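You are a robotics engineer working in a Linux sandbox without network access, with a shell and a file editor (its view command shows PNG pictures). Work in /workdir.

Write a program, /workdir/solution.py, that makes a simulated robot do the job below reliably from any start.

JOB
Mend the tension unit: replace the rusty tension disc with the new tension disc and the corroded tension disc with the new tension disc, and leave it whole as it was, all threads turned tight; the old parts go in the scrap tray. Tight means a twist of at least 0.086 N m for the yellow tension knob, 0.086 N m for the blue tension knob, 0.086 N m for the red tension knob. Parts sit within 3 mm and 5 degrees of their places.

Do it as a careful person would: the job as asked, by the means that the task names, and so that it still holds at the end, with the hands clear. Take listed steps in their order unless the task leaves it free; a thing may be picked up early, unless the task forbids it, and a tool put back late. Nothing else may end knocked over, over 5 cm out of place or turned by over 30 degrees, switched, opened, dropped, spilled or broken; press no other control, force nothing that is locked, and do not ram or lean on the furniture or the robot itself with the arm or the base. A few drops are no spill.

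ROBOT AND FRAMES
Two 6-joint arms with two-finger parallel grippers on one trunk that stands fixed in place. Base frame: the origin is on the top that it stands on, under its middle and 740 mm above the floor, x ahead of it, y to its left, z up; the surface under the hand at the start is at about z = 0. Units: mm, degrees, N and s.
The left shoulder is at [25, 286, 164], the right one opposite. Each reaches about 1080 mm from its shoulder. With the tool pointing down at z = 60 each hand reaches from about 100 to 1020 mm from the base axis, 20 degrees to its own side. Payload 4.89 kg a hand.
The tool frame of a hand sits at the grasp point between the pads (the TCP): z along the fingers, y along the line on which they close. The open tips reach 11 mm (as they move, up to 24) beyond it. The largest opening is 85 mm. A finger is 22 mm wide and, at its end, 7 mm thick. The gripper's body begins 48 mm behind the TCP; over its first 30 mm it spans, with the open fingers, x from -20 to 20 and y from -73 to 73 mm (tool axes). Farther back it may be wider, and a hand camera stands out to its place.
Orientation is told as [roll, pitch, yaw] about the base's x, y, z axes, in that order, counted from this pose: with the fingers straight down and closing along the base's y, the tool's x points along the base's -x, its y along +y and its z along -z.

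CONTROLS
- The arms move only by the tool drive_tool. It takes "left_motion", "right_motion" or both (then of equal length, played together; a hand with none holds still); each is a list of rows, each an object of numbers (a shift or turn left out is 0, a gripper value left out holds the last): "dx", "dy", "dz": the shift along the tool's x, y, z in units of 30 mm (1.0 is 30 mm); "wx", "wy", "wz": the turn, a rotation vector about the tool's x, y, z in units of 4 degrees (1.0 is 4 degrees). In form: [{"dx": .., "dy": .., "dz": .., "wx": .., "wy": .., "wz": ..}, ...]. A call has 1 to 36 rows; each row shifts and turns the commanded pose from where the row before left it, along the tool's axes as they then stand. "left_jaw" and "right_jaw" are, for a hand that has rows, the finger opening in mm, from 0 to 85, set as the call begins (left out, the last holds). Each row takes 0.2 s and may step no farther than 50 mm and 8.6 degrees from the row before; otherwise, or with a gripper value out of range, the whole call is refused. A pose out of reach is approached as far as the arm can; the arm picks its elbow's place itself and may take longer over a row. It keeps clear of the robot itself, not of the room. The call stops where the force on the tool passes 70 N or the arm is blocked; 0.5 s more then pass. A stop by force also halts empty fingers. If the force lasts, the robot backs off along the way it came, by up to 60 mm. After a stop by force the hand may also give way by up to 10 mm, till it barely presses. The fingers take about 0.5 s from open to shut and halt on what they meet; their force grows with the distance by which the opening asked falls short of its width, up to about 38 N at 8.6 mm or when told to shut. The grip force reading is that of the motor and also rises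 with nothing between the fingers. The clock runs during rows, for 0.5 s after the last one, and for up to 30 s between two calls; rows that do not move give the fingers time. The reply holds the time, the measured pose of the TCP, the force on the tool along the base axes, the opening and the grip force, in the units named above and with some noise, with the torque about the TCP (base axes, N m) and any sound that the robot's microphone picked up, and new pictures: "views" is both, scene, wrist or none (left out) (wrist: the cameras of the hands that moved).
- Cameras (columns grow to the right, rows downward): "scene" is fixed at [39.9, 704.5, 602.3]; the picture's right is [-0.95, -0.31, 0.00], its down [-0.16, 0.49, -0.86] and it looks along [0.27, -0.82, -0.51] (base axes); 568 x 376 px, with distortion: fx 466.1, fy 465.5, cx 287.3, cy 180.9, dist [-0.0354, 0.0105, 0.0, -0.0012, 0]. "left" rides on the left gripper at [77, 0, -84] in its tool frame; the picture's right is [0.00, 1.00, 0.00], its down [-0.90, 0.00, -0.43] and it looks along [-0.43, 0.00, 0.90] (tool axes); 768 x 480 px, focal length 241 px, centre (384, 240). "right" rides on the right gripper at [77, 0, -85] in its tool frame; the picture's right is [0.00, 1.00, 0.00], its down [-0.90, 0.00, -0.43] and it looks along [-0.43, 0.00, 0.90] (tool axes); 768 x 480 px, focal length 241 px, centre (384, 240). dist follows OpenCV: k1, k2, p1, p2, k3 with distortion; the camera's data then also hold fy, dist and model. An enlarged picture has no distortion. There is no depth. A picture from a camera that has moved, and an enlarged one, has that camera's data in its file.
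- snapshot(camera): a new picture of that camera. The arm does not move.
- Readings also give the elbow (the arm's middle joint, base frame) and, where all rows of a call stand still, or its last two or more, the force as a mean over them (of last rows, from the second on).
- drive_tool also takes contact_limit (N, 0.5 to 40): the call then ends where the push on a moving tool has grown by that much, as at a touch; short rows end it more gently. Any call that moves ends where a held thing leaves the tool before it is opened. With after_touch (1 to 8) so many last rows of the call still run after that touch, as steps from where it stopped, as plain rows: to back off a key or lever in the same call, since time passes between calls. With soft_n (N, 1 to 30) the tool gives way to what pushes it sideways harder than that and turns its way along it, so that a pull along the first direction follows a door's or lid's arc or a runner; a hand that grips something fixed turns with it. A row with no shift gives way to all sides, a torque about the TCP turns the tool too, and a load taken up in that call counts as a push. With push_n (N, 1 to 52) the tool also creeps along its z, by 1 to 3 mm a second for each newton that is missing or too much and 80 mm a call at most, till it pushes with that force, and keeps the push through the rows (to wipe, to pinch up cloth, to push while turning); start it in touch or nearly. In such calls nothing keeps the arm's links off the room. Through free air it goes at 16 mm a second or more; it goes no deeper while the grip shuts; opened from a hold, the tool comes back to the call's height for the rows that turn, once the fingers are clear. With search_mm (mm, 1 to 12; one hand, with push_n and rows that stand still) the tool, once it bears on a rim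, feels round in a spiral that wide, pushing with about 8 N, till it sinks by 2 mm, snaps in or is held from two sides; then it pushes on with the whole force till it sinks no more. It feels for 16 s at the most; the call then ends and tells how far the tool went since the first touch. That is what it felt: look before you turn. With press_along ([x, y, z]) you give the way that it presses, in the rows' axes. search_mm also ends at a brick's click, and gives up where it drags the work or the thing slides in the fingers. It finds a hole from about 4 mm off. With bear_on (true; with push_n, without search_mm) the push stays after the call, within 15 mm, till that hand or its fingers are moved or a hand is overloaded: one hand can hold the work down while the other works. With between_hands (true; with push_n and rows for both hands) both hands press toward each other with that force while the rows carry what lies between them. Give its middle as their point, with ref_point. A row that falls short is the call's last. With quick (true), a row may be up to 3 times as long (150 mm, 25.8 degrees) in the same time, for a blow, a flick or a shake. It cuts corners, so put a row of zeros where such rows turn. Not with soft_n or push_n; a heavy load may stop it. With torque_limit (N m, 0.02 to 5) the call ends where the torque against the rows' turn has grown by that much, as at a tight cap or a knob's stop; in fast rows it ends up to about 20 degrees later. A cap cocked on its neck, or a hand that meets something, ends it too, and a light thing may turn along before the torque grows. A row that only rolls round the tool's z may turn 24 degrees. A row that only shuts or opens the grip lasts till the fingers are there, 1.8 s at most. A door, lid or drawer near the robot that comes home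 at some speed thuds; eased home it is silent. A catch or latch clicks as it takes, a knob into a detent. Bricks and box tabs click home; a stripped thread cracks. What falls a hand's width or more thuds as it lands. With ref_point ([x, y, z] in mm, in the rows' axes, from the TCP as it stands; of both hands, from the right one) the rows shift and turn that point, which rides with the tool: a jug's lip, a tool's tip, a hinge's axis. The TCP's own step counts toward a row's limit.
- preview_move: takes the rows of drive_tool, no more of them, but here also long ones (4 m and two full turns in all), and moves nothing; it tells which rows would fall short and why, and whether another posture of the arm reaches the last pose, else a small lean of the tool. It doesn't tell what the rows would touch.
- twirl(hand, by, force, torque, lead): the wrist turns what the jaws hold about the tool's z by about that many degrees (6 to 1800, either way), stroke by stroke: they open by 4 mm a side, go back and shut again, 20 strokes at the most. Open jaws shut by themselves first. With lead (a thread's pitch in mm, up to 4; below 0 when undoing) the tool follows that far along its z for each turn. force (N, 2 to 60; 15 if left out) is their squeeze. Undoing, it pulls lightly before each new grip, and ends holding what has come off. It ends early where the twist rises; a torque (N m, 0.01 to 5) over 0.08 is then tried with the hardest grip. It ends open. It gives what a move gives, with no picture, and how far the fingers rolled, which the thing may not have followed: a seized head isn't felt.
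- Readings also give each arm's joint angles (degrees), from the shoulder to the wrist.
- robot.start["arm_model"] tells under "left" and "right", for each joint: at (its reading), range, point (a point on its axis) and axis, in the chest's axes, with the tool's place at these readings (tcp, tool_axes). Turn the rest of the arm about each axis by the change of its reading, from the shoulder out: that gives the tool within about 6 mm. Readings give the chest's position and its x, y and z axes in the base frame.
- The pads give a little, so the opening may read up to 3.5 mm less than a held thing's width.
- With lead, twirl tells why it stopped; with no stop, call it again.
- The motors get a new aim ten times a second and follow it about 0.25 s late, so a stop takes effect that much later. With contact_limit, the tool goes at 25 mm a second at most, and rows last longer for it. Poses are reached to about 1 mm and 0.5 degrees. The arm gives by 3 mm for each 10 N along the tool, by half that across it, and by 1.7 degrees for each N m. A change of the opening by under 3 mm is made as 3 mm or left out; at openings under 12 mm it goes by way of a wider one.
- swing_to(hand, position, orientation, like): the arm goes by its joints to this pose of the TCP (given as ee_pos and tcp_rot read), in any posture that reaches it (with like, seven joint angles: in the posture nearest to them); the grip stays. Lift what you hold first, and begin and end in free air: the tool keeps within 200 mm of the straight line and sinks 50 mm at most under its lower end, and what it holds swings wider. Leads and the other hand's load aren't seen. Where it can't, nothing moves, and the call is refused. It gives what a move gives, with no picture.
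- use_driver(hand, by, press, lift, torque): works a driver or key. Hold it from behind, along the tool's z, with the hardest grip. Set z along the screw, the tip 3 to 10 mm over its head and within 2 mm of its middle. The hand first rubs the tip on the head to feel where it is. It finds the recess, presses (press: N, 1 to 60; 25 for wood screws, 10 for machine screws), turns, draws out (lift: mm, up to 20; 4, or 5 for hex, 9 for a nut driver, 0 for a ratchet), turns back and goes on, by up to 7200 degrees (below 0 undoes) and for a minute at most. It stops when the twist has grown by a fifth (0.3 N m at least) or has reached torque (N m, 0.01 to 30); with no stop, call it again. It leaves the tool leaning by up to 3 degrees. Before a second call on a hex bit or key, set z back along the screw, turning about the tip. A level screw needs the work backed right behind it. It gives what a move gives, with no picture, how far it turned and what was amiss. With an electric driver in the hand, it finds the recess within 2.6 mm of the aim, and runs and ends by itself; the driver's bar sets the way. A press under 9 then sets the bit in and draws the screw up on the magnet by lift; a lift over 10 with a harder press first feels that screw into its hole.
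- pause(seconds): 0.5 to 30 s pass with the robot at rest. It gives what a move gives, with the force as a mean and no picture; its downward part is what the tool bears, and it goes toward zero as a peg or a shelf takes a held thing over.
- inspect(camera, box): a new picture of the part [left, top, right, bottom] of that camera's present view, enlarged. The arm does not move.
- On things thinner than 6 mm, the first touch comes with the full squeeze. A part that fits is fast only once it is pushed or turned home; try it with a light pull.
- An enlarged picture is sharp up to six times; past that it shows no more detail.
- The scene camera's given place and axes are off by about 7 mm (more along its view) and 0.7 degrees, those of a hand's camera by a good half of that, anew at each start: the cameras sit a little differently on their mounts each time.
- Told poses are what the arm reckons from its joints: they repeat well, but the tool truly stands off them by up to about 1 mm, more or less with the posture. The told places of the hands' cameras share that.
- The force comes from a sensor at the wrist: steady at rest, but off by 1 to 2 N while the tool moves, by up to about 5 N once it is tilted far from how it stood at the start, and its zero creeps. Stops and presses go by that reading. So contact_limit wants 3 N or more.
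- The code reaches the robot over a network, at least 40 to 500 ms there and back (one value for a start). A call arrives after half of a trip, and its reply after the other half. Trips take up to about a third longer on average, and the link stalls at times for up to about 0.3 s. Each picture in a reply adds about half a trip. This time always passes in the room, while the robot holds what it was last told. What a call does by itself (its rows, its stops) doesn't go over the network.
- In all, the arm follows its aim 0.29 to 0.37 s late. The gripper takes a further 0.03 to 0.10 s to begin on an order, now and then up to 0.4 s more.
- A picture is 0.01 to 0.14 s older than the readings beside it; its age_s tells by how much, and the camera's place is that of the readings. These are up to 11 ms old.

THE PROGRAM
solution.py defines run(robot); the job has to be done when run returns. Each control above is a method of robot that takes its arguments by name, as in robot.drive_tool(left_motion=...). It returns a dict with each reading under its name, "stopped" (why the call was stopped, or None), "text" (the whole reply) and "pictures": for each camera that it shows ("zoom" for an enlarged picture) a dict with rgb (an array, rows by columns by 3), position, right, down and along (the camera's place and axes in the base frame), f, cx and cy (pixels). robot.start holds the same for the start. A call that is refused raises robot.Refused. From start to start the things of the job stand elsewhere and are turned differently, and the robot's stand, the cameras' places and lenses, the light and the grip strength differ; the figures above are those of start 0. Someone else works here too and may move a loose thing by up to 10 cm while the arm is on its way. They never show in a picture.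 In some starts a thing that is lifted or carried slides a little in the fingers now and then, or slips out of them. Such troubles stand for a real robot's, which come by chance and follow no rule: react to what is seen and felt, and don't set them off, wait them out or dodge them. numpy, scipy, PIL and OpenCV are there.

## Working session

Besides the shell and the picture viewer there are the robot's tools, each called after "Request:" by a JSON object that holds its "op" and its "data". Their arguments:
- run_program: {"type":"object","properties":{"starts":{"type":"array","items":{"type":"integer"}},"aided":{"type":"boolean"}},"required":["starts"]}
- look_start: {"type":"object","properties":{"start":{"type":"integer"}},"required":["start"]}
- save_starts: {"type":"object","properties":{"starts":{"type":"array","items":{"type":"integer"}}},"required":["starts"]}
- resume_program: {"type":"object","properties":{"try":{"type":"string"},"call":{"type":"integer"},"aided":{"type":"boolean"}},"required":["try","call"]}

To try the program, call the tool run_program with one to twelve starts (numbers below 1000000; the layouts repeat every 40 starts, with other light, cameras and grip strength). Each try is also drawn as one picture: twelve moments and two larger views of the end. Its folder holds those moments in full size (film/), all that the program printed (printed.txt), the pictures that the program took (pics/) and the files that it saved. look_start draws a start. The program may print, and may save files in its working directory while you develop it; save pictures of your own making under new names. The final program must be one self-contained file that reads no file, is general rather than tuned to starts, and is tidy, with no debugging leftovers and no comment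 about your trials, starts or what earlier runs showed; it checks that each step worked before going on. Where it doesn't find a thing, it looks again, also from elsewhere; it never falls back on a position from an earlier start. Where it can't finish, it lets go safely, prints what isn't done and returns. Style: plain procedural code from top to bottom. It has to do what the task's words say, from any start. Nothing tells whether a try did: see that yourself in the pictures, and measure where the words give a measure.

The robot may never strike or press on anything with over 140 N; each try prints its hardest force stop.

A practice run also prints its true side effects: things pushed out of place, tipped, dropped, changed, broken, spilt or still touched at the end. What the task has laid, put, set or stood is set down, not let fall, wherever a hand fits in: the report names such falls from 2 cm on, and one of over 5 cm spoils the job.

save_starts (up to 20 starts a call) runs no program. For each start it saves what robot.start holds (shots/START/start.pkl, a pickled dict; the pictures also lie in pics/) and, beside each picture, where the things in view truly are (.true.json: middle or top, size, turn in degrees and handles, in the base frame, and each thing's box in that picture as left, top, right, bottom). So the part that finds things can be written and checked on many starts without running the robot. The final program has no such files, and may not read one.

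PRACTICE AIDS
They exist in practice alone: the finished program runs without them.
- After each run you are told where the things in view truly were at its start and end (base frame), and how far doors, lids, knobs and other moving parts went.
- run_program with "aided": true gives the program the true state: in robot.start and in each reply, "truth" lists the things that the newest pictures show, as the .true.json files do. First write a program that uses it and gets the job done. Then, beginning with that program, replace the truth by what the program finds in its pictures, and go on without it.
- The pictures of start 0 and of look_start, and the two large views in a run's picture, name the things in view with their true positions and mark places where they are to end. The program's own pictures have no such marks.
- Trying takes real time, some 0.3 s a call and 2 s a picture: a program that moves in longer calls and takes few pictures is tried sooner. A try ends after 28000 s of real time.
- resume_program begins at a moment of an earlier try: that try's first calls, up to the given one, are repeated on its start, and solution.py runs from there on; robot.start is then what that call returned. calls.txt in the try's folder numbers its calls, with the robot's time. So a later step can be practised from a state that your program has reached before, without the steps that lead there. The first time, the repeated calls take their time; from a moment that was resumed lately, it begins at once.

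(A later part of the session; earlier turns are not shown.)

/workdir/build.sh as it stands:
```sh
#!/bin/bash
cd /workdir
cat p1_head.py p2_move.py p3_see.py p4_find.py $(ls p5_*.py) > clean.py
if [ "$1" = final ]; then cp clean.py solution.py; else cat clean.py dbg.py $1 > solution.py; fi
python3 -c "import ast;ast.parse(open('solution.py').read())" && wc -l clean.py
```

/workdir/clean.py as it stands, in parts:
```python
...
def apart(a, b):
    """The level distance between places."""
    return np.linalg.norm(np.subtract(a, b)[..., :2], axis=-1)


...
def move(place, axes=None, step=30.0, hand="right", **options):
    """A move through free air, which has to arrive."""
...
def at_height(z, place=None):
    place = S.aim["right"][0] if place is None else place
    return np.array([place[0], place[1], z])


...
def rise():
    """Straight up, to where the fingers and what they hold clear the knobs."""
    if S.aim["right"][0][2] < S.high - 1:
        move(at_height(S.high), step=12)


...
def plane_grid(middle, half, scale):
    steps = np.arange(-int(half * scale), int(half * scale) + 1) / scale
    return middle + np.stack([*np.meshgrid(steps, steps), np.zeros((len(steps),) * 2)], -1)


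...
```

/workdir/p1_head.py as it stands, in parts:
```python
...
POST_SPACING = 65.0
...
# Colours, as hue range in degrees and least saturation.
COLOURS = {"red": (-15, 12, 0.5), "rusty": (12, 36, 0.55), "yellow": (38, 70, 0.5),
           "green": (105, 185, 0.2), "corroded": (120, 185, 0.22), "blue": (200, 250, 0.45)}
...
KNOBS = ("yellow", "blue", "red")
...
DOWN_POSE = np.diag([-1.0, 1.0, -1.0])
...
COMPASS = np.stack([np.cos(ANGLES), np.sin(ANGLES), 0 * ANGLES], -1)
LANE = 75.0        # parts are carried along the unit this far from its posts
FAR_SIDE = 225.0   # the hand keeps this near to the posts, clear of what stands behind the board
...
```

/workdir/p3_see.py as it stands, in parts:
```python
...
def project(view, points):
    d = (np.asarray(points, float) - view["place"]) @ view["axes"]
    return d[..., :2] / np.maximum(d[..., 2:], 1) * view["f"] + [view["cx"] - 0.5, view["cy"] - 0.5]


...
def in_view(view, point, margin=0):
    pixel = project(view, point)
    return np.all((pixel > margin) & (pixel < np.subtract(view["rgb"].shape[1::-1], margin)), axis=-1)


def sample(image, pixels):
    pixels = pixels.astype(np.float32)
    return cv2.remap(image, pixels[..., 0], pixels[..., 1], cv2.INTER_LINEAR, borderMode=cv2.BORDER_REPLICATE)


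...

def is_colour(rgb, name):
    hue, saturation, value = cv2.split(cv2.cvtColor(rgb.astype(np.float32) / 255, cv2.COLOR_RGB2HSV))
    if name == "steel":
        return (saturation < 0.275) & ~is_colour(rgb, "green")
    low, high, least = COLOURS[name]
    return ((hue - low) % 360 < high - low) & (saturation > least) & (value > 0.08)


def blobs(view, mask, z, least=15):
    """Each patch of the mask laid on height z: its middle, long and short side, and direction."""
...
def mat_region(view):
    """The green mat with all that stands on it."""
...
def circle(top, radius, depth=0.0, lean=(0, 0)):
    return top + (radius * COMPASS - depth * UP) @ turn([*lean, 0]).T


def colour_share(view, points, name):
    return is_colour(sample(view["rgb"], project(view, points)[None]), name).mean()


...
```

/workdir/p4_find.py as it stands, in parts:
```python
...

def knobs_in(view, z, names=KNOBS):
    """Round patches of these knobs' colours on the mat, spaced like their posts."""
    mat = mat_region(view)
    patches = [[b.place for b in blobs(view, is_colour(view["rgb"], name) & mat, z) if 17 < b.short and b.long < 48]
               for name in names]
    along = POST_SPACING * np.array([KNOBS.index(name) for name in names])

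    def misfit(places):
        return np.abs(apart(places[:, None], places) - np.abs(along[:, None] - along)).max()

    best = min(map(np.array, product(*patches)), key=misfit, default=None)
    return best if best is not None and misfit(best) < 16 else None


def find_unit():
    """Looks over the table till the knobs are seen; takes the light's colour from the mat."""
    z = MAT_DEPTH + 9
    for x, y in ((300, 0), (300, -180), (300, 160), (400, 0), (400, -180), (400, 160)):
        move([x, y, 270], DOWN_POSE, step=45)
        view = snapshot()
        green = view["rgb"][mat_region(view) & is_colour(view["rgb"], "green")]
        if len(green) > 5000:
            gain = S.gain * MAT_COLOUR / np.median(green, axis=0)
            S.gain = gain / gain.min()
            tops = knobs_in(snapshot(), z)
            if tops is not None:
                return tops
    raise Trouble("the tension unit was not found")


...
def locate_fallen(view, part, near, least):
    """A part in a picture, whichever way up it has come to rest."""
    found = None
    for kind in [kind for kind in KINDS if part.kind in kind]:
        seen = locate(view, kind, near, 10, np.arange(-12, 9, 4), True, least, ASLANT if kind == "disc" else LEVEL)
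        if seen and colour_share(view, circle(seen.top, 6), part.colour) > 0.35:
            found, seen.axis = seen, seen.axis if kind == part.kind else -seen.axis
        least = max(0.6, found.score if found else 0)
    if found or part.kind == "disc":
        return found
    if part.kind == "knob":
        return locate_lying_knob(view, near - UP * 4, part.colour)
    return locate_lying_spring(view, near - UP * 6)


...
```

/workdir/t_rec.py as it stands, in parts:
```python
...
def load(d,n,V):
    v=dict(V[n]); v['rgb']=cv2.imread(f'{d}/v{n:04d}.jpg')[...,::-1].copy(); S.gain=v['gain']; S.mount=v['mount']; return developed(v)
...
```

```bash
cd /workdir && cat p5_job.py; cat dbg.py
```

```text
# ---------------------------------------------------------------- handling parts

def new_part(name, kind, colour, top, home):
    """home: its top when it rests on its post. offset and held_axis: its top and axis in the tool's frame."""
    return SimpleNamespace(name=name, kind=kind, colour=colour, top=top, home=home, axis=UP, tips=KINDS[kind].tips,
                           just_seen=False, missed_at=[], grip=0.0, offset=None, held_axis=None)


def held_top(part):
    place, axes = pose()
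    return place + axes @ part.offset


def note_grip(part):
    part.grip, S.held = gap(), part
    place, axes = pose()
    part.offset, part.held_axis = axes.T @ (part.top - place), axes.T @ part.axis


def room_around(points, part):
    """How near the points come to anything but the part that stands higher than they do."""
    in_tray = (np.abs((points - S.tray.place) @ turn(UP * S.tray.angle))[:, :2] - np.divide(TRAY_SIZE, 2)).max(1)
    things = [(np.inf, FAR_SIDE - unit_frame(points)[:, 0]), (S.tray.place[2], np.abs(in_tray + 2) - 2),
              (S.plate - 4, (np.abs(unit_frame(points)) - np.divide(UNIT_SIZE, 2)).max(1))]
    things += [(other.top[2], apart(points, other.top) - KINDS[other.kind].width / 2) for other in S.loose]
    things += [(top[2] - depth, apart(points, top) - radius) for top in S.tops.values() if apart(top, part.top) > 5
               for radius, depth in ((12.5, 0), (15, 34))]
    return min(np.where(points[:, 2] < height, room, 9).min() for height, room in things)


def grip_slant(part):
    """A part that is upside down is gripped aslant, so that the hand can tip it far enough."""
    return turn([0, -20 if part.axis[2] < -0.7 else 0, 0])


def roomiest_grip(part, blocked):
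    """The roll of the hand, and its shift along the pads, that leave fingers and camera most room at a part."""
    shape = KINDS[part.kind]
    tips = part.top - UP * min(shape.tips, shape.height)
    hand = np.array([(x, side * (shape.width / 2 + y), z) for x in (-11, 0, 11) for side in (-1, 1)
                     for y, z in ((5, 0), (13, 0), (20, -25), (37, -48), (50, -78))]
                    + [(77 + x, y, -85) for x in (-20, 20) for y in (-20, 20)])

    def merit(grip):
        degrees, shift = grip
        axes = S.aim["right"][1] @ turn(UP * degrees)
        room = room_around(tips + (hand @ grip_slant(part).T + [shift, 0, 0]) @ axes.T, part)
        lean = part.axis @ axes
        tried = any(abs((degrees - other + 90) % 180 - 90) < 35 for other in blocked)
        suits_lean = (6 + shift / 2) * lean[0] - 12 * abs(lean[1])
        return min(room, 6) + suits_lean - abs(shift) / 8 - abs(degrees) / 100 - 20 * tried

    rolls = [degrees for degrees in range(-320, 321, 10) if abs(wrist_angle() + degrees) < WRIST_RANGE]
    return max(((degrees, shift) for degrees in rolls for shift in (0, -6, 6)), key=merit)


def reach_for(part, tips):
    """Lowers the open fingers around a part, by that much or onto what it lies on; False if they are held up."""
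    shape = KINDS[part.kind]
    settle(0.5)
    if feel_down(part.top[2] - tips + finger_reach(shape.width), step=1.5, limit=5):
        if pose()[0][2] - finger_reach(gap()) > part.top[2] - min(tips, shape.height) + 2:
            return False
        move(pose()[0] + UP * 0.6)
    settle(0.4)
    return True


def pick(part):
    """Looks at a part, grips it and checks the grip."""
    shape, blocked = KINDS[part.kind], []
    S.loose = [other for other in S.loose if other is not part]
    at_home, just_seen, part.just_seen = np.allclose(part.top, part.home), part.just_seen, False
    for _ in range(3):
        go_over(part.top, S.high, opening=shape.width + 11)
        degrees, shift = (0, 0) if at_home else roomiest_grip(part, blocked)
        blocked.append(degrees)
        roll(degrees)
        if feel_down(part.top[2] + 38, step=5, limit=8):
            continue
        if not at_home and not just_seen:
            seen = locate(close_up(part.top), part.kind, part.top, 10)
            if not seen:
                raise Lost(f"the {part.name} is not where it was")
            part.top = seen.top
        place, axes = S.aim["right"]
        move(at_height(place[2], part.top) + axes @ [shift, 0, 0], axes @ grip_slant(part))
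        if reach_for(part, part.tips if at_home else shape.tips):
            set_jaws(shape.width - 9)
            if abs(gap() - shape.width) < 2:
                note_grip(part)
                draw_clear(part)
                return
            set_jaws(shape.width + 11)
            break
    part.missed_at.append(part.top)
    raise Lost(f"the {part.name} could not be gripped")


def draw_clear(part):
    """Draws a part that lies on the plate out from under the discs on a post."""
    for top in S.tops.values():
        distance = apart(part.top, top)
        if 15 < distance < 35:
            move(S.aim["right"][0] + UP * 3, step=3)
            move(S.aim["right"][0] + at_height(0, part.top - top) * (36 / distance - 1), step=3)


def look_in_hand(part):
    """Measures how the held part sits between the fingers; tells whether it is seen and about level."""
    place, axes = S.aim["right"][0], upright()
    view = dict(close_up(held_top(part)), **camera_from_tool(place, axes))
    seen = locate(view, part.kind, place + axes @ part.offset, 10, heights=np.arange(-9, 4.6, 1.5), free=True)
    if seen and seen.axis[2] > 0.96:
        part.offset, part.held_axis = axes.T @ (seen.top - place), axes.T @ seen.axis
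        return True
    return False


def tool_for(part, top):
    """The tool pose that holds the part level with its top at this place."""
    lean = np.cross(upright() @ part.held_axis, UP)
    degrees = np.degrees(np.arcsin(min(1, np.linalg.norm(lean))))
    axes = turn(lean / np.linalg.norm(lean) * degrees) @ upright() if 1.5 < degrees < 16 else upright()
    return top - axes @ part.offset, axes


def set_down(part, spot):
    """Lowers the held part onto a level spot and lets go; False if something is in the way."""
    shape = KINDS[part.kind]
    slack = 3.5 if look_in_hand(part) else 16
    place, axes = tool_for(part, spot + UP * shape.height)
    z = max(place[2], spot[2] + finger_reach(gap()))
    move(at_height(S.aim["right"][0][2], place), axes)
    if feel_down(z + slack + 2.5, step=4, limit=6) or (feel_down(z - 6) and pose()[0][2] > z + slack):
        move(at_height(S.low), step=12)
        return False
    part.top, part.axis = at_height(spot[2] + shape.height, held_top(part)), UP
    let_go()
    move(at_height(part.top[2] + 38), step=10)
    seen = locate(close_up(part.top), part.kind, part.top, 10)
    if not seen:
        raise Lost(f"the {part.name} is not where it was put")
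    part.top = seen.top
    S.loose.append(part)
    return True


def vacant_spots(part):
    """Where a part can be put: on the mat, or a level disc on a knob there, which leaves room to grip it well."""
    stands = [other.top for other in S.loose if other.kind == "knob" and part.kind == "disc" and part.axis[2] > 0.99]
    return [spot for spot in stands + S.spots
            if all(apart(spot, other.top) > 40 or other.top[2] < spot[2] + 1 for other in S.loose)]


def park(part):
    for spot in vacant_spots(part):
        carry(spot)
        if set_down(part, spot):
            return
    raise Trouble(f"the {part.name} could not be set down")


def tip_over(part):
    """Puts a part that is held lying or upside down on the mat aslant, so that it topples toward its foot."""
    spot = next(iter(vacant_spots(part)), S.spots[-1])
    carry(spot)
    slant = 57 if part.held_axis[0] + part.held_axis[2] > 0.7 else 0
    axes = upright(-90) @ turn([0, slant, 0])
    move(at_height(S.low, spot - axes @ UP * 20), axes)
    feel_down(S.mat + 10, step=1.5)
    part.top = spot
    let_go()


def scrap(part):
    """Lays the held disc on the tray's floor, beside any that lies there, and checks that the tray is around it."""
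    for attempt in range(3):
        carry(S.tray.place + turn(UP * S.yaw) @ [30, 0, 0])
        S.tray = tray_in(snapshot()) or find_tray()
        floor, away = at_height(S.mat + TRAY_FLOOR, S.tray.place), turn(UP * S.tray.angle) @ [1, 0, 0]
        spot = floor + away * np.sign(away @ floor) * (38, 0, -38)[(S.scrapped + attempt) % 3]
        carry(spot)
        if set_down(part, spot):
            if colour_share(close_up(part.top), circle(part.top, 19, KINDS["disc"].height), "red") > 0.3:
                S.scrapped += 1
                return
            pick(part)
    raise Trouble(f"the {part.name} could not be laid in the scrap tray")


def thread_on(part):
    """Lowers the held part over its post till it rests there, and lets go."""
    shape, seat, slack = KINDS[part.kind], part.home[2], 2 if part.kind == "knob" else 5
    for attempt in range(5):
        if attempt:
            follow_unit()
        tip = at_height(S.middle[2] - POST_DEPTH, part.home)
        carry(tip)
        if not look_in_hand(part) and attempt < 2:
            park(part)
            pick(part)
            continue
        move(*tool_for(part, tip + UP * (shape.height + 5)), step=10)
        settle(0.25)
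        home = S.aim["right"][0][2] - (tip[2] + shape.height + 5 - seat)
        if not feel_down(max(home - 3, S.aim["right"][0][2] - 10)):
            if not (feel_down(min(home + 3, S.aim["right"][0][2]), step=2.5) or feel_down(home - 3)):
                continue
        if attempt and held_top(part)[2] > seat + slack:
            drive([row()] * 3, push_n=4, search_mm=4, press_along=(pose()[1].T @ -UP).tolist())
            S.aim["right"] = pose()
        if -2 < held_top(part)[2] - seat < slack:
            part.top, part.axis = part.home, UP
            let_go()
            return
    raise Trouble(f"the {part.name} would not go onto its post")


def transfer(part, deliver):
    """Takes a part and delivers it; one that is lost on the way is found and taken again."""
    for _ in range(12):
        try:
            if S.held is not part:
                pick(part)
            if part.axis[2] > 0.7:
                deliver(part)
                return
            tip_over(part)
        except Lost as lost:
            print(f"Looking again: {lost}.")
            follow_unit()
        find_again(part)
    raise Trouble(f"the {part.name} was lost again and again")


# ---------------------------------------------------------------- knobs

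def grip_knob(post, z, wrist):
    """Winds the open hand to this wrist angle and grips a knob whose top is at height z."""
    shape = KINDS["knob"]
    roll(wrist - wrist_angle(), first=[row()] * 2, right_jaw=shape.width + 11)
    axes = S.aim["right"][1]
    level = turn(UP * np.degrees(np.arctan2(-axes[0, 1], axes[1, 1]))) @ DOWN_POSE
    if glide(at_height(z - shape.tips + finger_reach(shape.width), S.tops[post]), level, step=4, contact_limit=8):
        raise Trouble(f"the fingers met something at the {post} knob")
    settle(0.45)
    set_jaws(0)
    if abs(gap() - shape.width) > 2:
        raise Lost(f"the {post} knob could not be gripped")


def stroke(degrees, rate=24.0, **options):
    """Turns the gripped knob, leaning on it by the thread's lead; gives the angle and whether it was stopped."""
    place, axes = S.aim["right"]
    lead, before = degrees / 360 * PITCH, wrist_angle()
    S.aim["right"] = place + axes @ UP * lead, axes
    stopped = roll(degrees, rate, first=[row(UP * lead)], **options)
    return wrist_angle() - before, bool(stopped)


def unscrew(knob):
    """Turns a knob off its thread and keeps hold of it."""
    shape, z = KINDS["knob"], knob.top[2]
    go_over(knob.top, S.high, opening=shape.width + 11)
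    for _ in range(14):
        grip_knob(knob.colour, z, WRIST_RANGE)
        turned, _ = stroke(-2 * WRIST_RANGE)
        z = min(z - turned / 360 * PITCH, knob.top[2] + THREAD_LENGTH)
        if not glide(S.aim["right"][0] + UP * 4, step=1, contact_limit=5):
            knob.top = pose()[0] - UP * (finger_reach(shape.width) - shape.tips)
            note_grip(knob)
            return
    raise Trouble(f"the {knob.name} did not come off")


def screw_on(knob):
    """Puts the held knob on its post, runs it down the thread, and checks that it is seated."""
    thread_on(knob)
    post = knob.colour
    seat = S.tops[post][2]
    z = seat + THREAD_LENGTH
    for _ in range(20):
        grip_knob(post, z, -WRIST_RANGE)
        turned, stopped = stroke(2 * WRIST_RANGE, 24 if z > seat + 2 else 10, torque_limit=0.08)
        z = max(z - turned / 360 * PITCH, seat)
        if stopped:
            let_go()
            z = touch_knob(post)
            if z < seat + 0.8:
                return
            go_over(S.tops[post], S.high, opening=KINDS["knob"].width + 11)
    raise Trouble(f"the {post} knob did not screw down")


def tighten(post):
    """Turns a seated knob slowly on till, from a fresh grip, it holds the wanted twist without yielding."""
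    go_over(S.tops[post], S.high, opening=KINDS["knob"].width + 11)
    for _ in range(8):
        grip_knob(post, S.tops[post][2], min(wrist_angle(), 60))
        turned, stopped = stroke(68, 2, torque_limit=TIGHTEN_TO)
        if stopped and turned < 6:
            let_go()
            rise()
            print(f"The {post} knob holds a twist of {TIGHTEN_TO} N m.")
            return
    raise Trouble(f"the {post} knob did not get tight")


# ---------------------------------------------------------------- the job

def survey():
    """Finds the unit, its old discs, the new discs and the tray; begins anew if something is not seen."""
    for attempts_left in (2, 1, 0):
        try:
            note_unit(find_unit())
            calibrate()
            old = {state: where for post in KNOBS for state, where in old_discs_on(post).items()}
            if len(old) < len(OLD_DISCS):
                raise Trouble("the old discs were not both found on the unit")
            S.tray = find_tray()
            return old, [new_part("new disc", "disc", "steel", top, None) for top in find_new_discs()]
        except Trouble:
            if not attempts_left:
                raise
            rise()


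def replace_disc(state, post, level, new):
    follow_unit()
    S.tops[post] = at_height(touch_knob(post), S.tops[post])
    S.spots = free_spots(level + 1)
    S.tops[post] = look_at_post(post)[1].top
    names = [f"{post} knob", f"{post} post's spring", f"{post} post's upper disc"][:level] + [f"{state} disc"]
    colours = [post, "steel", "steel"][:level] + [state]
    *above, old = stack = [new_part(name, kind, colour, S.tops[post] - UP * depth, S.tops[post] - UP * depth)
                           for name, colour, (kind, depth) in zip(names, colours, STACK)]
    knob, upper_disc = stack[0], stack[2]
    knob.home, new.home = knob.top + UP * THREAD_LENGTH, old.home
    upper_disc.tips = UPPER_DISC_TIPS
    new.tips = old.tips

    S.open_post, S.stack = post, stack + [new]
    unscrew(knob)
    for part in above:
        transfer(part, park)
    transfer(old, scrap)
    print(f"The {old.name} lies in the scrap tray.")
    for part in [new] + above[:0:-1]:
        transfer(part, thread_on)
    transfer(knob, screw_on)
    tighten(post)
    S.open_post, S.stack = None, []
    if state in old_discs_on(post):
        raise Trouble(f"the {post} post still shows a {state} disc")


def mend(to_do):
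    move([220, 170, 680], hand="left", step=45)
    old, new_discs = survey()
    S.loose = list(new_discs)
    for state, new in zip(OLD_DISCS, new_discs):
        replace_disc(state, *old[state], new)
        to_do.remove(f"replacing the {state} disc")
    for post in KNOBS:
        if post not in [name for name, _ in old.values()]:
            follow_unit()
            tighten(post)
    to_do.clear()


def withdraw():
    """Sets down whatever is still held and takes the hand clear."""
    S.aim["right"], held, S.held = pose(), S.held, None
    if held:
        feel_down(S.mat + 15, step=2)
    if gap() < 35:
        let_go()
    glide(at_height(max(250, S.aim["right"][0][2])), step=15)


def run(robot):
    S.robot, S.reading = robot, robot.start
    S.aim = {hand: pose(hand) for hand in ("left", "right")}
    S.held, S.open_post, S.stack, S.loose, S.spots, S.scrapped = None, None, [], [], [], 0
    S.mount, S.gain = np.zeros(6), np.ones(3)
    view, (place, axes) = corrected(robot.start["pictures"]["right"], S.mount), pose()
    S.camera = axes.T @ (view["place"] - place), axes.T @ view["axes"]
    to_do = [f"replacing the {state} disc" for state in OLD_DISCS] + ["checking that all knobs are tight"]
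    try:
        mend(to_do)
        print("The tension unit is mended.")
    except (Trouble, Lost, robot.Refused) as trouble:
        print(f"Stopped: {trouble}. Not done: {', '.join(to_do)}.")
    withdraw()


# ---- development shim
import functools as _ft, time as _time, pickle as _pk
_log=open('log.txt','w')
def _p(*a):
    print(*a,file=_log,flush=True)
def _f(x):
    if isinstance(x,np.ndarray): return str(np.round(x,2).tolist()) if x.size<10 else 'arr'
    if isinstance(x,SimpleNamespace): return '{'+', '.join(k+'='+_f(v) for k,v in vars(x).items() if k in('name','top','axis','seen','score','offset','place','long','short','angle','pose'))+'}'
    if isinstance(x,dict): return 'view#%s'%x.get('n') if 'rgb' in x else str({k:_f(v) for k,v in x.items()})
    if isinstance(x,(list,tuple)): return '['+', '.join(_f(v) for v in x[:6])+']'
    if isinstance(x,(float,np.floating)): return '%.3f'%x
    return str(x)
_depth=[0]
def _wrap(name,enter):
    fn=globals()[name]
    @_ft.wraps(fn)
    def w(*a,**k):
        if enter: _p('  '*_depth[0]+'> %s(%s) t=%s'%(name,', '.join(_f(x) for x in a),S.reading['clock']))
        _depth[0]+=1
        try: r=fn(*a,**k)
        except Exception as e:
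            _depth[0]-=1; _p('  '*_depth[0]+'! %s %r'%(name,e)); raise
        _depth[0]-=1
        if r is not None or not enter: _p('  '*_depth[0]+'%s(%s) = %s'%(name,'' if enter else ', '.join(_f(x) for x in a),_f(r)))
        return r
    globals()[name]=w
for _n in ('find_unit','calibrate','touch_knob','old_discs_on','find_new_discs','survey','tip_over','pinpoint','places_like','find_tray','free_spots','pick','set_down','park','scrap','thread_on','unscrew','tighten','screw_on','find_again','withdraw','replace_disc','follow_unit','shift_unit','look_in_hand'):
    if _n in globals(): _wrap(_n,True)
for _n in ('locate','tray_in','disc_state','stroke','note_unit','locate_lying_spring','locate_lying_knob','roomiest_grip','reach_for'):
    if _n in globals(): _wrap(_n,False)
class _Spy:
    def __init__(s,r): s.r=r; s.start=r.start; s.Refused=r.Refused; s.n=0; s.views={}; s.states={}
    def __getattr__(s,name):
        fn=getattr(s.r,name)
        def w(**k):
            s.states[s.n]=_pk.dumps({a:b for a,b in vars(S).items() if a not in('robot','reading')})
            r=fn(**k); s.n+=1
            for c,p in (r.get('pictures') or {}).items():
                p['n']=s.n
                cv2.imwrite('v%04d.jpg'%s.n,p['rgb'][...,::-1],[1,97])
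                s.views[s.n]=dict({a:b for a,b in p.items() if a!='rgb'},mount=S.mount,gain=S.gain,camera=S.camera,pose=pose(),gap=gap(),truth=r.get('truth'))
            if name in('drive_tool','twirl') and 'right_motion' in k and (r['stopped'] or 'right_jaw' in k and not any(any(x.values()) for x in k['right_motion']) or max(map(abs,r['right_ft_force']))>8):
                _p('  '*_depth[0]+'. #%d t=%s'%(s.n,r['clock']),r['right_ee_pos'],r['right_tcp_rot'],'F',r['right_ft_force'],'gap',r['right_finger_gap'],(r['stopped'] or '')[:90].replace('the force on the tool changed by as much as was asked','CONTACT').split('CONTACT')[0][-70:])
            x=[l for l in r.get('text','').split('\n') if any(t in l.lower() for t in('sound','thud','crack','click','heard'))]
            if x: _p('  '*_depth[0]+'SOUND #%d'%s.n,x)
            return r
        return w
_run=run
def run(robot):
    spy=_Spy(robot); t=_time.time()
    if 'right' not in (robot.start.get('pictures') or {}):
        spy.start=dict(robot.start,pictures=robot.snapshot(camera='right')['pictures'])
    try: _run(spy)
    finally:
        _pk.dump(spy.views,open('views.pkl','wb')); _pk.dump(spy.states,open('states.pkl','wb')); _p('mount',S.mount.round(2),'real',round(_time.time()-t))
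```

```bash
cd /workdir && ls runs | tail -20 && cat t_rec.py | head -40 && cat t_c2.py
```

```text
022_start2
022_start21
022_start22
022_start24
022_start8
023_start0
023_start16
023_start3
024_start25
024_start26
024_start27
024_start28
024_start29
024_start30
024_start31
024_start32
024_start34
024_start35
024_start36
024_start37
import pickle,re,glob,numpy as np,cv2,sys
exec(open('clean.py').read())
def load(d,n,V):
    v=dict(V[n]); v['rgb']=cv2.imread(f'{d}/v{n:04d}.jpg')[...,::-1].copy(); S.gain=v['gain']; S.mount=v['mount']; return developed(v)
if __name__=='__main__':
  for d in sorted(glob.glob('runs/019_*')):
    V=pickle.load(open(d+'/views.pkl','rb'))
    for c in pickle.load(open(d+'/cases.pkl','rb')):
        if not c['hover']: continue
        t=c['truth'][0]; cen=np.array(t['centre']); top=cen+UP*KINDS[c['kind']].height/2
        o=[]
        for n in c['hover']:
            v=load(d,n,V)
            if c['kind']=='spring':
                r=[locate(v,k,top+[2,1,0],10,heights=(-6,-3,0,3,6),free=True) for k in('spring','upturned spring')]
                l=locate_lying(v,cen+[2,1,0],10)
                o.append(' '.join('-' if x is None else '%.2f/%.2f/%+.1f'%(x.score,x.seen,x.top[2]-top[2]) for x in r)+(' L-' if not l else ' L%.2f(%+.1f,%+.1f)a%d t%.0f'%(l.score,*(l.top-cen)[:2],np.degrees(np.arctan2(l.axis[1],l.axis[0])),abs(l.taper))))
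            else:
                x=locate(v,c['kind'],top+[2,1,0],10,heights=(-6,-3,0,3,6),free=True)
                o.append('-' if x is None else '%.2f/%.2f/%+.1f/%d'%(x.score,x.seen,x.top[2]-top[2],np.degrees(np.arccos(x.axis[2]))))
        print(d[14:],c['name'][:14].ljust(14),'t%d z%d'%(t['tilt'],cen[2]),' | '.join(o))
exec(open('t_rec.py').read().split("if __name__")[0])
seen=set(); out={k:[] for k in KNOBS+('plate','base','tray')}; W=[]
for d in sorted(glob.glob('runs/0[12]*_start*'),reverse=True):
    s=d.split('start')[1]
    try: V=pickle.load(open(d+'/views.pkl','rb'))
    except Exception: continue
    if s in seen or not V or 'gain' not in V[min(V)]: continue
    T=[t for n in sorted(V)[:3] for t in V[n].get('truth') or [] if t['name']=='blue tension knob']
    if not T: continue
    seen.add(s); c=np.array(T[0]['centre'],float)+UP*8
    for n in [n for n in sorted(V)[1:] if V[n]['f']<250][:(12 if s=='32' else 3)]:
        v=load(d,n,V); W.append((d,n,c))
        for k,p in (('yellow',circle(c+[0,65,0],7.5)),('blue',circle(c,7.5)),('red',circle(c-[0,65,0],7.5)),('plate',circle(c+[0,32,-56],4)),('base',circle(c+[-39,0,-60],0.5)),('tray',circle(c+[20,215,-82],25))):
            if in_view(v,p,3).all():
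                h=np.median(cv2.cvtColor(sample(v['rgb'],project(v,p)[None]).astype(np.float32)/255,cv2.COLOR_RGB2HSV)[0],0)
                out[k].append((round(float(h[1]),2),int((h[0]+60)%360-60),round(float(h[2]),2),s))
pickle.dump(W,open('v/wide.pkl','wb'))
print(len(seen),len(W))
for k,o in out.items():
    o.sort(); print(k,'hue',min(x[1] for x in o),max(x[1] for x in o),o[:7] if k not in('plate','base') else o[-5:])
d='runs/024_start35'; V=pickle.load(open(d+'/views.pkl','rb'))
for n in sorted(V):
    if n>185:
        v=load(d,n,V); val=v['rgb'].max(-1)
        print(n,round(v['f']),[(b.place[:2].round().tolist(),round(b.long),round(b.short),round(b.angle)) for b in blobs(v,is_colour(v['rgb'],'steel')&(val>150),35) if 12<b.long<36 and b.short<0.4*b.long][:5])
```

```bash
cd /workdir && cat > t_g.py <<'E'
exec(open('t_rec.py').read().split("if __name__")[0])
d='runs/024_start32'; V=pickle.load(open(d+'/views.pkl','rb'))
ns=sorted(V); print(ns)
ims=[load(d,n,V)['rgb'] for n in ns[:6]]
cv2.imwrite('v/g32.png',np.vstack([np.hstack(ims[:2]),np.hstack(ims[2:4])])[...,::-1])
E
python3 t_g.py
```

```text
[3, 4, 6, 7, 9, 10, 12, 13, 15, 16, 18, 19]
```

View /workdir/v/g32.png

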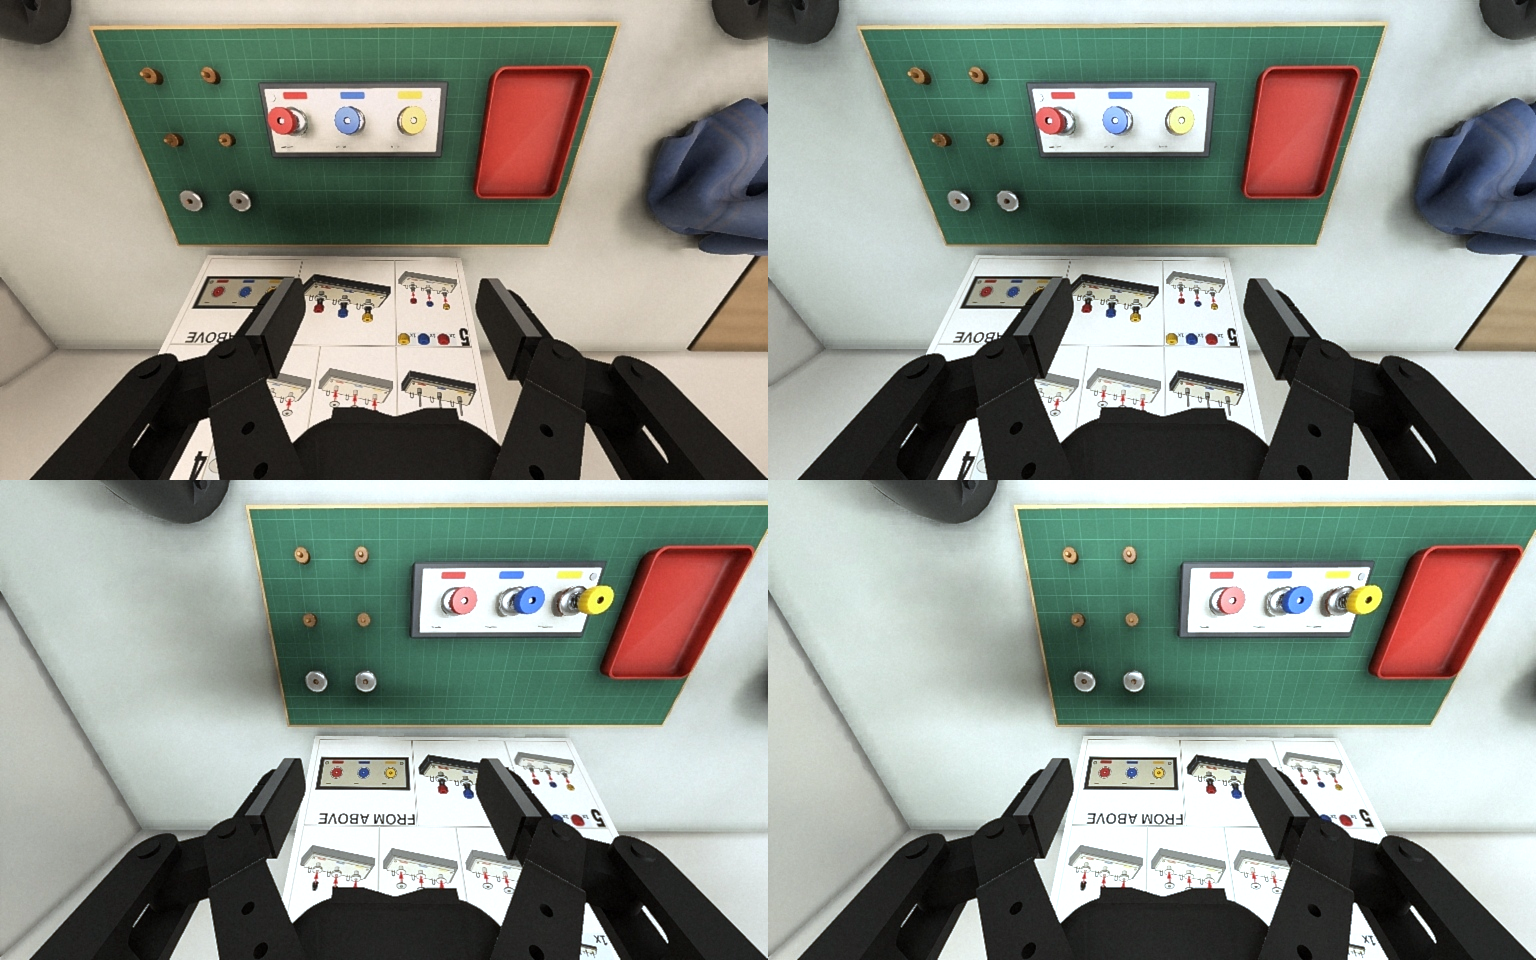

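```bash
cd /workdir && cp p*.py old2/ && python3 - <<'E'
import re
s=open('p3_see.py').read()
s=s.replace('''def is_colour(rgb, name):
    hue, saturation, value = cv2.split(cv2.cvtColor(rgb.astype(np.float32) / 255, cv2.COLOR_RGB2HSV))''','''def is_colour(rgb, name, strength=1.0):
    """Which pixels have this colour; a lower strength lets in those that glare has made pale."""
    hue, saturation, value = cv2.split(cv2.cvtColor(rgb.astype(np.float32) / 255, cv2.COLOR_RGB2HSV))''')
s=s.replace("(saturation > least) & (value > 0.08)","(saturation > least * strength) & (value > 0.08)")
open('p3_see.py','w').write(s)
s=open('p4_find.py').read()
old=s[s.index("def knobs_in"):s.index("def find_unit")]
new='''def knob_patches(view, name, z):
    """The places on the mat of round patches with this knob's colour, pale or not."""
    mat = mat_region(view)
    masks = [ndimage.binary_opening(is_colour(view["rgb"], name, strength) & mat) for strength in (1.0, 0.7, 0.4)]
    return [blob.place for mask in masks for blob in blobs(view, mask, z) if 17 < blob.short and blob.long < 48]


def knobs_in(view, z, names=KNOBS):
    """The places of these knobs, which have to be spaced like their posts."""
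    along = POST_SPACING * np.array([KNOBS.index(name) for name in names])

    def misfit(places):
        return np.abs(apart(places[:, None], places) - np.abs(along[:, None] - along)).max()

    best = min(map(np.array, product(*(knob_patches(view, name, z) for name in names))), key=misfit, default=None)
    return best if best is not None and misfit(best) < 16 else None


'''
s=s.replace(old,new)
open('p4_find.py','w').write(s)
s=open('p1_head.py').read()
s=s.replace('"yellow": (38, 70, 0.5)','"yellow": (38, 76, 0.5)')
open('p1_head.py','w').write(s)
E
./build.sh && cat > t_k.py <<'E'
exec(open('t_rec.py').read().split("if __name__")[0])
W=pickle.load(open('v/wide.pkl','rb')); Vs={}
bad=0; errs=[]
for d,n,c in W:
    V=Vs.setdefault(d,pickle.load(open(d+'/views.pkl','rb')))
    v=load(d,n,V); tr=c+np.array([[0,65,0],[0,0,0],[0,-65,0]])
    vis=in_view(v,tr,15).all()
    r=knobs_in(v,c[2])
    e=None if r is None else apart(r,tr).max()
    if e is not None: errs.append(e)
    if (vis and r is None) or (e is not None and e>8): print(d,n,vis,e,v['place'].round(),[len(knob_patches(v,k,c[2])) for k in KNOBS])
    for names in (KNOBS[:2],KNOBS[1:]):
        r=knobs_in(v,c[2],names); t2=tr[[KNOBS.index(k) for k in names]]
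        if r is not None and apart(r,t2).max()>9: print('  pair',d,n,names,apart(r,t2).round())
print(len(W),len(errs),np.percentile(errs,[50,90,100]))
E
python3 t_k.py
```

```text
1185 clean.py
runs/024_start32 9 True 13.532209979451347 [223. 160. 355.] [2, 3, 3]
  pair runs/024_start32 9 ('yellow', 'blue') [ 9. 10.]
  pair runs/024_start32 9 ('blue', 'red') [10. 14.]
runs/024_start32 10 True 13.52548339399652 [223. 160. 355.] [2, 3, 3]
  pair runs/024_start32 10 ('yellow', 'blue') [ 9. 10.]
  pair runs/024_start32 10 ('blue', 'red') [10. 14.]
runs/024_start26 4 True 8.053310451711925 [222.  -1. 355.] [3, 3, 3]
runs/024_start25 6 True 8.008609009009433 [ 223. -180.  355.] [3, 3, 3]
runs/023_start16 6 True 10.032952605665045 [ 222. -180.  355.] [3, 3, 3]
  pair runs/023_start16 6 ('yellow', 'blue') [10.  9.]
runs/023_start16 7 True 10.019686346757418 [ 222. -180.  355.] [3, 3, 3]
  pair runs/023_start16 7 ('yellow', 'blue') [10.  9.]
runs/022_start18 4 True 8.109376211261182 [221.  -1. 355.] [3, 3, 2]
runs/022_start18 6 True 11.601648109486732 [ 221. -180.  354.] [3, 3, 3]
  pair runs/022_start18 6 ('yellow', 'blue') [12. 10.]
  pair runs/022_start18 6 ('blue', 'red') [10.  9.]
runs/022_start18 7 True 10.960899875767302 [ 221. -180.  354.] [3, 3, 3]
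  pair runs/022_start18 7 ('yellow', 'blue') [11.  9.]
  pair runs/022_start18 7 ('blue', 'red') [10.  9.]
runs/022_start11 6 True 9.185345382133635 [ 223. -179.  355.] [3, 3, 2]
  pair runs/022_start11 6 ('yellow', 'blue') [9. 8.]
runs/022_start11 7 True 8.434691324136224 [ 223. -179.  355.] [3, 3, 3]
runs/020_start10 6 True 15.42856801272438 [ 222. -180.  355.] [3, 3, 3]
  pair runs/020_start10 6 ('yellow', 'blue') [15. 13.]
  pair runs/020_start10 6 ('blue', 'red') [12. 10.]
runs/020_start10 7 True 15.690037552192885 [ 222. -180.  355.] [3, 3, 3]
  pair runs/020_start10 7 ('yellow', 'blue') [16. 13.]
  pair runs/020_start10 7 ('blue', 'red') [12. 11.]
runs/020_start1 4 True 8.191855120480227 [222.  -1. 355.] [3, 3, 3]
104 98 [ 3.60779983  8.26470598 15.69003755]
```

```bash
cd /workdir && python3 - <<'E'
s=open('p3_see.py').read()
s=s.replace('''def colour_share(view, points, name):
    return is_colour(sample(view["rgb"], project(view, points)[None]), name).mean()''','''def colour_share(view, points, name, strength=1.0):
    return is_colour(sample(view["rgb"], project(view, points)[None]), name, strength).mean()''')
open('p3_see.py','w').write(s)
s=open('p4_find.py').read()
s=s.replace('''        if seen and colour_share(view, circle(seen.top, 6), part.colour) > 0.35:''','''        if seen and colour_share(view, circle(seen.top, 6), part.colour, 0.4 if part.kind == "knob" else 0.8) > 0.35:''')
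open('p4_find.py','w').write(s)
s=open('p5_job.py').read()
s=s.replace('''KINDS["disc"].height), "red") > 0.3:''','''KINDS["disc"].height), "red", 0.5) > 0.3:''')
s=s.replace('''                raise
            rise()
''','''                raise
            move(at_height(LOOKOUT), step=15)
''')
open('p5_job.py','w').write(s)
s=open('p4_find.py').read()
s=s.replace("move([x, y, 270], DOWN_POSE, step=45)","move([x, y, LOOKOUT], DOWN_POSE, step=45)")
open('p4_find.py','w').write(s)
s=open('p1_head.py').read()
s=s.replace("LANE = 75.0 ","LOOKOUT = 270.0    # the height from which the hand first looks over the table\nLANE = 75.0 ")
open('p1_head.py','w').write(s)
E
./build.sh; grep -n "slipped\|SOUND\|pinpoint\|places_like" runs/024_start35/log.txt | cut -c1-260 | head -60; cat runs/024_start35/printed.txt | tail; ls runs/024_start35 | grep -v '^v0'
```

```text
1186 clean.py
118:  ! park Lost("the yellow post's upper disc has slipped out of the fingers")
123:    > pinpoint({name=yellow post's upper disc, top=[220.27, 74.91, 115.15], axis=[0.0, 0.0, 1.0], offset=[0.36, -0.53, 19.15]}, [220.47, 75.11, 60.75], 0.300) t=314.0
127:    > places_like({name=yellow post's upper disc, top=[220.27, 74.91, 115.15], axis=[0.0, 0.0, 1.0], offset=[0.36, -0.53, 19.15]}, [220.27, 74.91, 8.84], 120, 128) t=332.9
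128:    places_like() = [[194.27, 102.11, 42.84]]
129:    > pinpoint({name=yellow post's upper disc, top=[220.27, 74.91, 115.15], axis=[0.0, 0.0, 1.0], offset=[0.36, -0.53, 19.15]}, [194.27, 102.11, 42.84], 0.450) t=332.9
133:    > pinpoint({name=yellow post's upper disc, top=[220.27, 74.91, 115.15], axis=[0.0, 0.0, 1.0], offset=[0.36, -0.53, 19.15]}, [220.47, 75.11, 60.75], 0.300) t=344.7
137:    > places_like({name=yellow post's upper disc, top=[220.27, 74.91, 115.15], axis=[0.0, 0.0, 1.0], offset=[0.36, -0.53, 19.15]}, [270.19, 9.93, 8.84], 220, 160) t=366.7
138:    places_like() = []
139:    > places_like({name=yellow post's upper disc, top=[220.27, 74.91, 115.15], axis=[0.0, 0.0, 1.0], offset=[0.36, -0.53, 19.15]}, [290.14, -130.08, 8.84], 220, 160) t=371.4
140:    places_like() = []
141:    > places_like({name=yellow post's upper disc, top=[220.27, 74.91, 115.15], axis=[0.0, 0.0, 1.0], offset=[0.36, -0.53, 19.15]}, [350.19, 9.9, 8.84], 220, 160) t=376.2
142:    places_like() = []
143:    > places_like({name=yellow post's upper disc, top=[220.27, 74.91, 115.15], axis=[0.0, 0.0, 1.0], offset=[0.36, -0.53, 19.15]}, [290.23, 129.92, 8.84], 220, 160) t=380.9
144:    places_like() = []
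Looking again: the yellow post's upper disc has slipped out of the fingers.
Stopped: the yellow post's upper disc was not found again. Not done: replacing the rusty disc, replacing the corroded disc, checking that all knobs are tight.
calls.txt
film
film.png
log.txt
pics
printed.txt
solution.py
states.pkl
views.pkl
```

```bash
cd /workdir && cat > t_s.py <<'E'
exec(open('t_rec.py').read().split("if __name__")[0])
d='runs/024_start35'; V=pickle.load(open(d+'/views.pkl','rb'))
ns=[n for n in sorted(V) if n>175]; print([(n,round(V[n]['f'])) for n in ns])
print([t for t in V[ns[-1]]['truth'] if 'disc' in t['name']])
c=np.array([219,126,23.]); tiles=[]
for n in ns:
    v=load(d,n,V)
    if not in_view(v,c,10): continue
    g=plane_grid(c+[0,0,10],50,3)
    im=sample(v['rgb'],project(v,g)).copy(); cv2.putText(im,'%d %s'%(n,v['place'].round().astype(int).tolist()),(3,15),0,0.45,(255,0,255),1); tiles.append(im)
while len(tiles)%5: tiles.append(tiles[0]*0)
cv2.imwrite('v/s35.png',np.vstack([np.hstack(tiles[i:i+5]) for i in range(0,len(tiles),5)])[...,::-1])
E
python3 t_s.py; sed -n 105,126p runs/024_start35/log.txt | cut -c1-250
```

```text
[(184, 1446), (185, 1446), (188, 1446), (190, 1446), (192, 1446), (194, 723), (197, 1446), (199, 1446), (201, 1446), (204, 1446), (206, 1446), (208, 1446), (210, 241), (211, 578), (213, 241), (214, 578), (216, 241), (217, 578), (219, 241), (220, 578)]
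[{'name': 'tension disc', 'centre': [320.0, -160.0, 23.0], 'size': [30.0, 30.0, 4.0], 'yaw': -90.0, 'tilt': 0, 'foot_top_z': [21.0, 25.0]}, {'name': 'tension disc', 'centre': [219.0, 126.0, 23.0], 'size': [30.0, 30.0, 4.0], 'yaw': 80.0, 'tilt': 114, 'foot_top_z': [8.0, 39.0]}, {'name': 'tension disc', 'centre': [220.0, 10.0, 55.0], 'size': [30.0, 30.0, 4.0], 'yaw': -90.0, 'tilt': 0, 'foot_top_z': [53.0, 57.0]}, {'name': 'tension disc', 'centre': [220.0, 10.0, 59.0], 'size': [30.0, 30.0, 4.0], 'yaw': -90.0, 'tilt': 0, 'foot_top_z': [57.0, 61.0]}, {'name': 'tension disc', 'centre': [320.0, -230.0, 23.0], 'size': [30.0, 30.0, 4.0], 'yaw': -90.0, 'tilt': 0, 'foot_top_z': [21.0, 25.0]}, {'name': 'tension disc', 'centre': [220.0, -55.0, 59.0], 'size': [30.0, 30.0, 4.0], 'yaw': -90.0, 'tilt': 0, 'foot_top_z': [57.0, 61.0]}, {'name': 'rusty tension disc', 'centre': [220.0, 75.0, 55.0], 'size': [30.0, 30.0, 4.0], 'yaw': -90.0, 'tilt': 0, 'foot_top_z': [53.0, 57.0]}, {'name': 'corroded tension disc', 'centre': [220.0, -55.0, 55.0], 'size': [30.0, 30.0, 4.0], 'yaw': -90.0, 'tilt': 0, 'foot_top_z': [53.0, 57.0]}]
    > set_down({name=yellow post's spring, top=[220.47, 75.11, 78.75], axis=[0.0, 0.0, 1.0], offset=[-0.51, 0.19, 9.95]}, [331.19, 67.91, 8.84]) t=278.1
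      > look_in_hand({name=yellow post's spring, top=[220.47, 75.11, 78.75], axis=[0.0, 0.0, 1.0], offset=[-0.51, 0.19, 9.95]}) t=278.1
        locate(view#163, spring, [331.69, 68.1, 56.89], 10) = {top=[331.06, 67.86, 57.67], axis=[-0.0, 0.0, 1.0], seen=0.906, score=0.857}
      look_in_hand() = True
      . #166 t=285.4 [331.2, 67.6, 36.5] [0.1, 0.2, 0.2] F [0.1, -0.1, 0.5] gap 16.8 stopped in row 9 (right hand): 
      . #167 t=287.2 [331.2, 67.6, 36.5] [0.1, 0.2, 0.2] F [0.2, 0.0, -0.1] gap 26.5 
      locate(view#169, spring, [331.05, 67.57, 26.84], 10) = {top=[331.53, 67.41, 26.84], axis=[-0.0, 0.0, 1.0], seen=0.995, score=0.891}
    set_down() = True
  > pick({name=yellow post's upper disc, top=[220.47, 75.11, 60.75], axis=[0.0, 0.0, 1.0], offset=None}) t=288.9
    reach_for({name=yellow post's upper disc, top=[220.47, 75.11, 60.75], axis=[0.0, 0.0, 1.0], offset=None}, 4.400) = True
    . #181 t=310.1 [220.8, 75.6, 79.9] [0.1, -0.1, -0.3] F [0.7, -0.1, 0.4] gap 30.0 
  > park({name=yellow post's upper disc, top=[220.47, 75.11, 60.75], axis=[0.0, 0.0, 1.0], offset=[0.36, -0.53, 19.15]}) t=310.1
    . #182 t=312.4 [220.6, 75.4, 134.3] [0.1, -0.1, -0.3] F [0.3, 0.3, -0.8] gap 20.8 ght hand): the held thing left the tool; the commanded pose is now the
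  ! park Lost("the yellow post's upper disc has slipped out of the fingers")
  > follow_unit() t=312.4
    locate(view#184, knob, [220.23, 9.96, 94.84], 12) = {top=[220.57, 9.84, 94.84], axis=[-0.0, -0.0, 1.0], seen=0.776, score=0.830}
    locate(view#185, knob, [220.11, -55.09, 94.84], 12) = {top=[220.57, -55.17, 94.84], axis=[-0.0, 0.0, 1.0], seen=0.729, score=0.788}
  > find_again({name=yellow post's upper disc, top=[220.27, 74.91, 115.15], axis=[0.0, 0.0, 1.0], offset=[0.36, -0.53, 19.15]}) t=314.0
    > pinpoint({name=yellow post's upper disc, top=[220.27, 74.91, 115.15], axis=[0.0, 0.0, 1.0], offset=[0.36, -0.53, 19.15]}, [220.47, 75.11, 60.75], 0.300) t=314.0
      locate(view#188, disc, [220.47, 75.11, 60.75], 10, [-12, -8, -4, 0, 4, 8], True, 0.300, [[0, 0], [22.0, 0.0], [15.56, 15.56], [0.0, 22.0], [-15.56, 15.56], [-22.0, 0.0]]) = {top=[220.2, 74.73, 57.12], axis=[0.01, 0.0, 1.0], seen=0.594, score=0.
      locate(view#190, disc, [220.47, 75.11, 60.75], 10, [-12, -8, -4, 0, 4, 8], True, 0.300, [[0, 0], [22.0, 0.0], [15.56, 15.56], [0.0, 22.0], [-15.56, 15.56], [-22.0, 0.0]]) = {top=[220.54, 74.98, 57.09], axis=[0.0, -0.0, 1.0], seen=0.703, score=0
      locate(view#192, disc, [220.47, 75.11, 60.75], 10, [-12, -8, -4, 0, 4, 8], True, 0.300, [[0, 0], [22.0, 0.0], [15.56, 15.56], [0.0, 22.0], [-15.56, 15.56], [-22.0, 0.0]]) = {top=[220.76, 74.95, 57.25], axis=[0.03, -0.0, 1.0], seen=0.568, score=
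```

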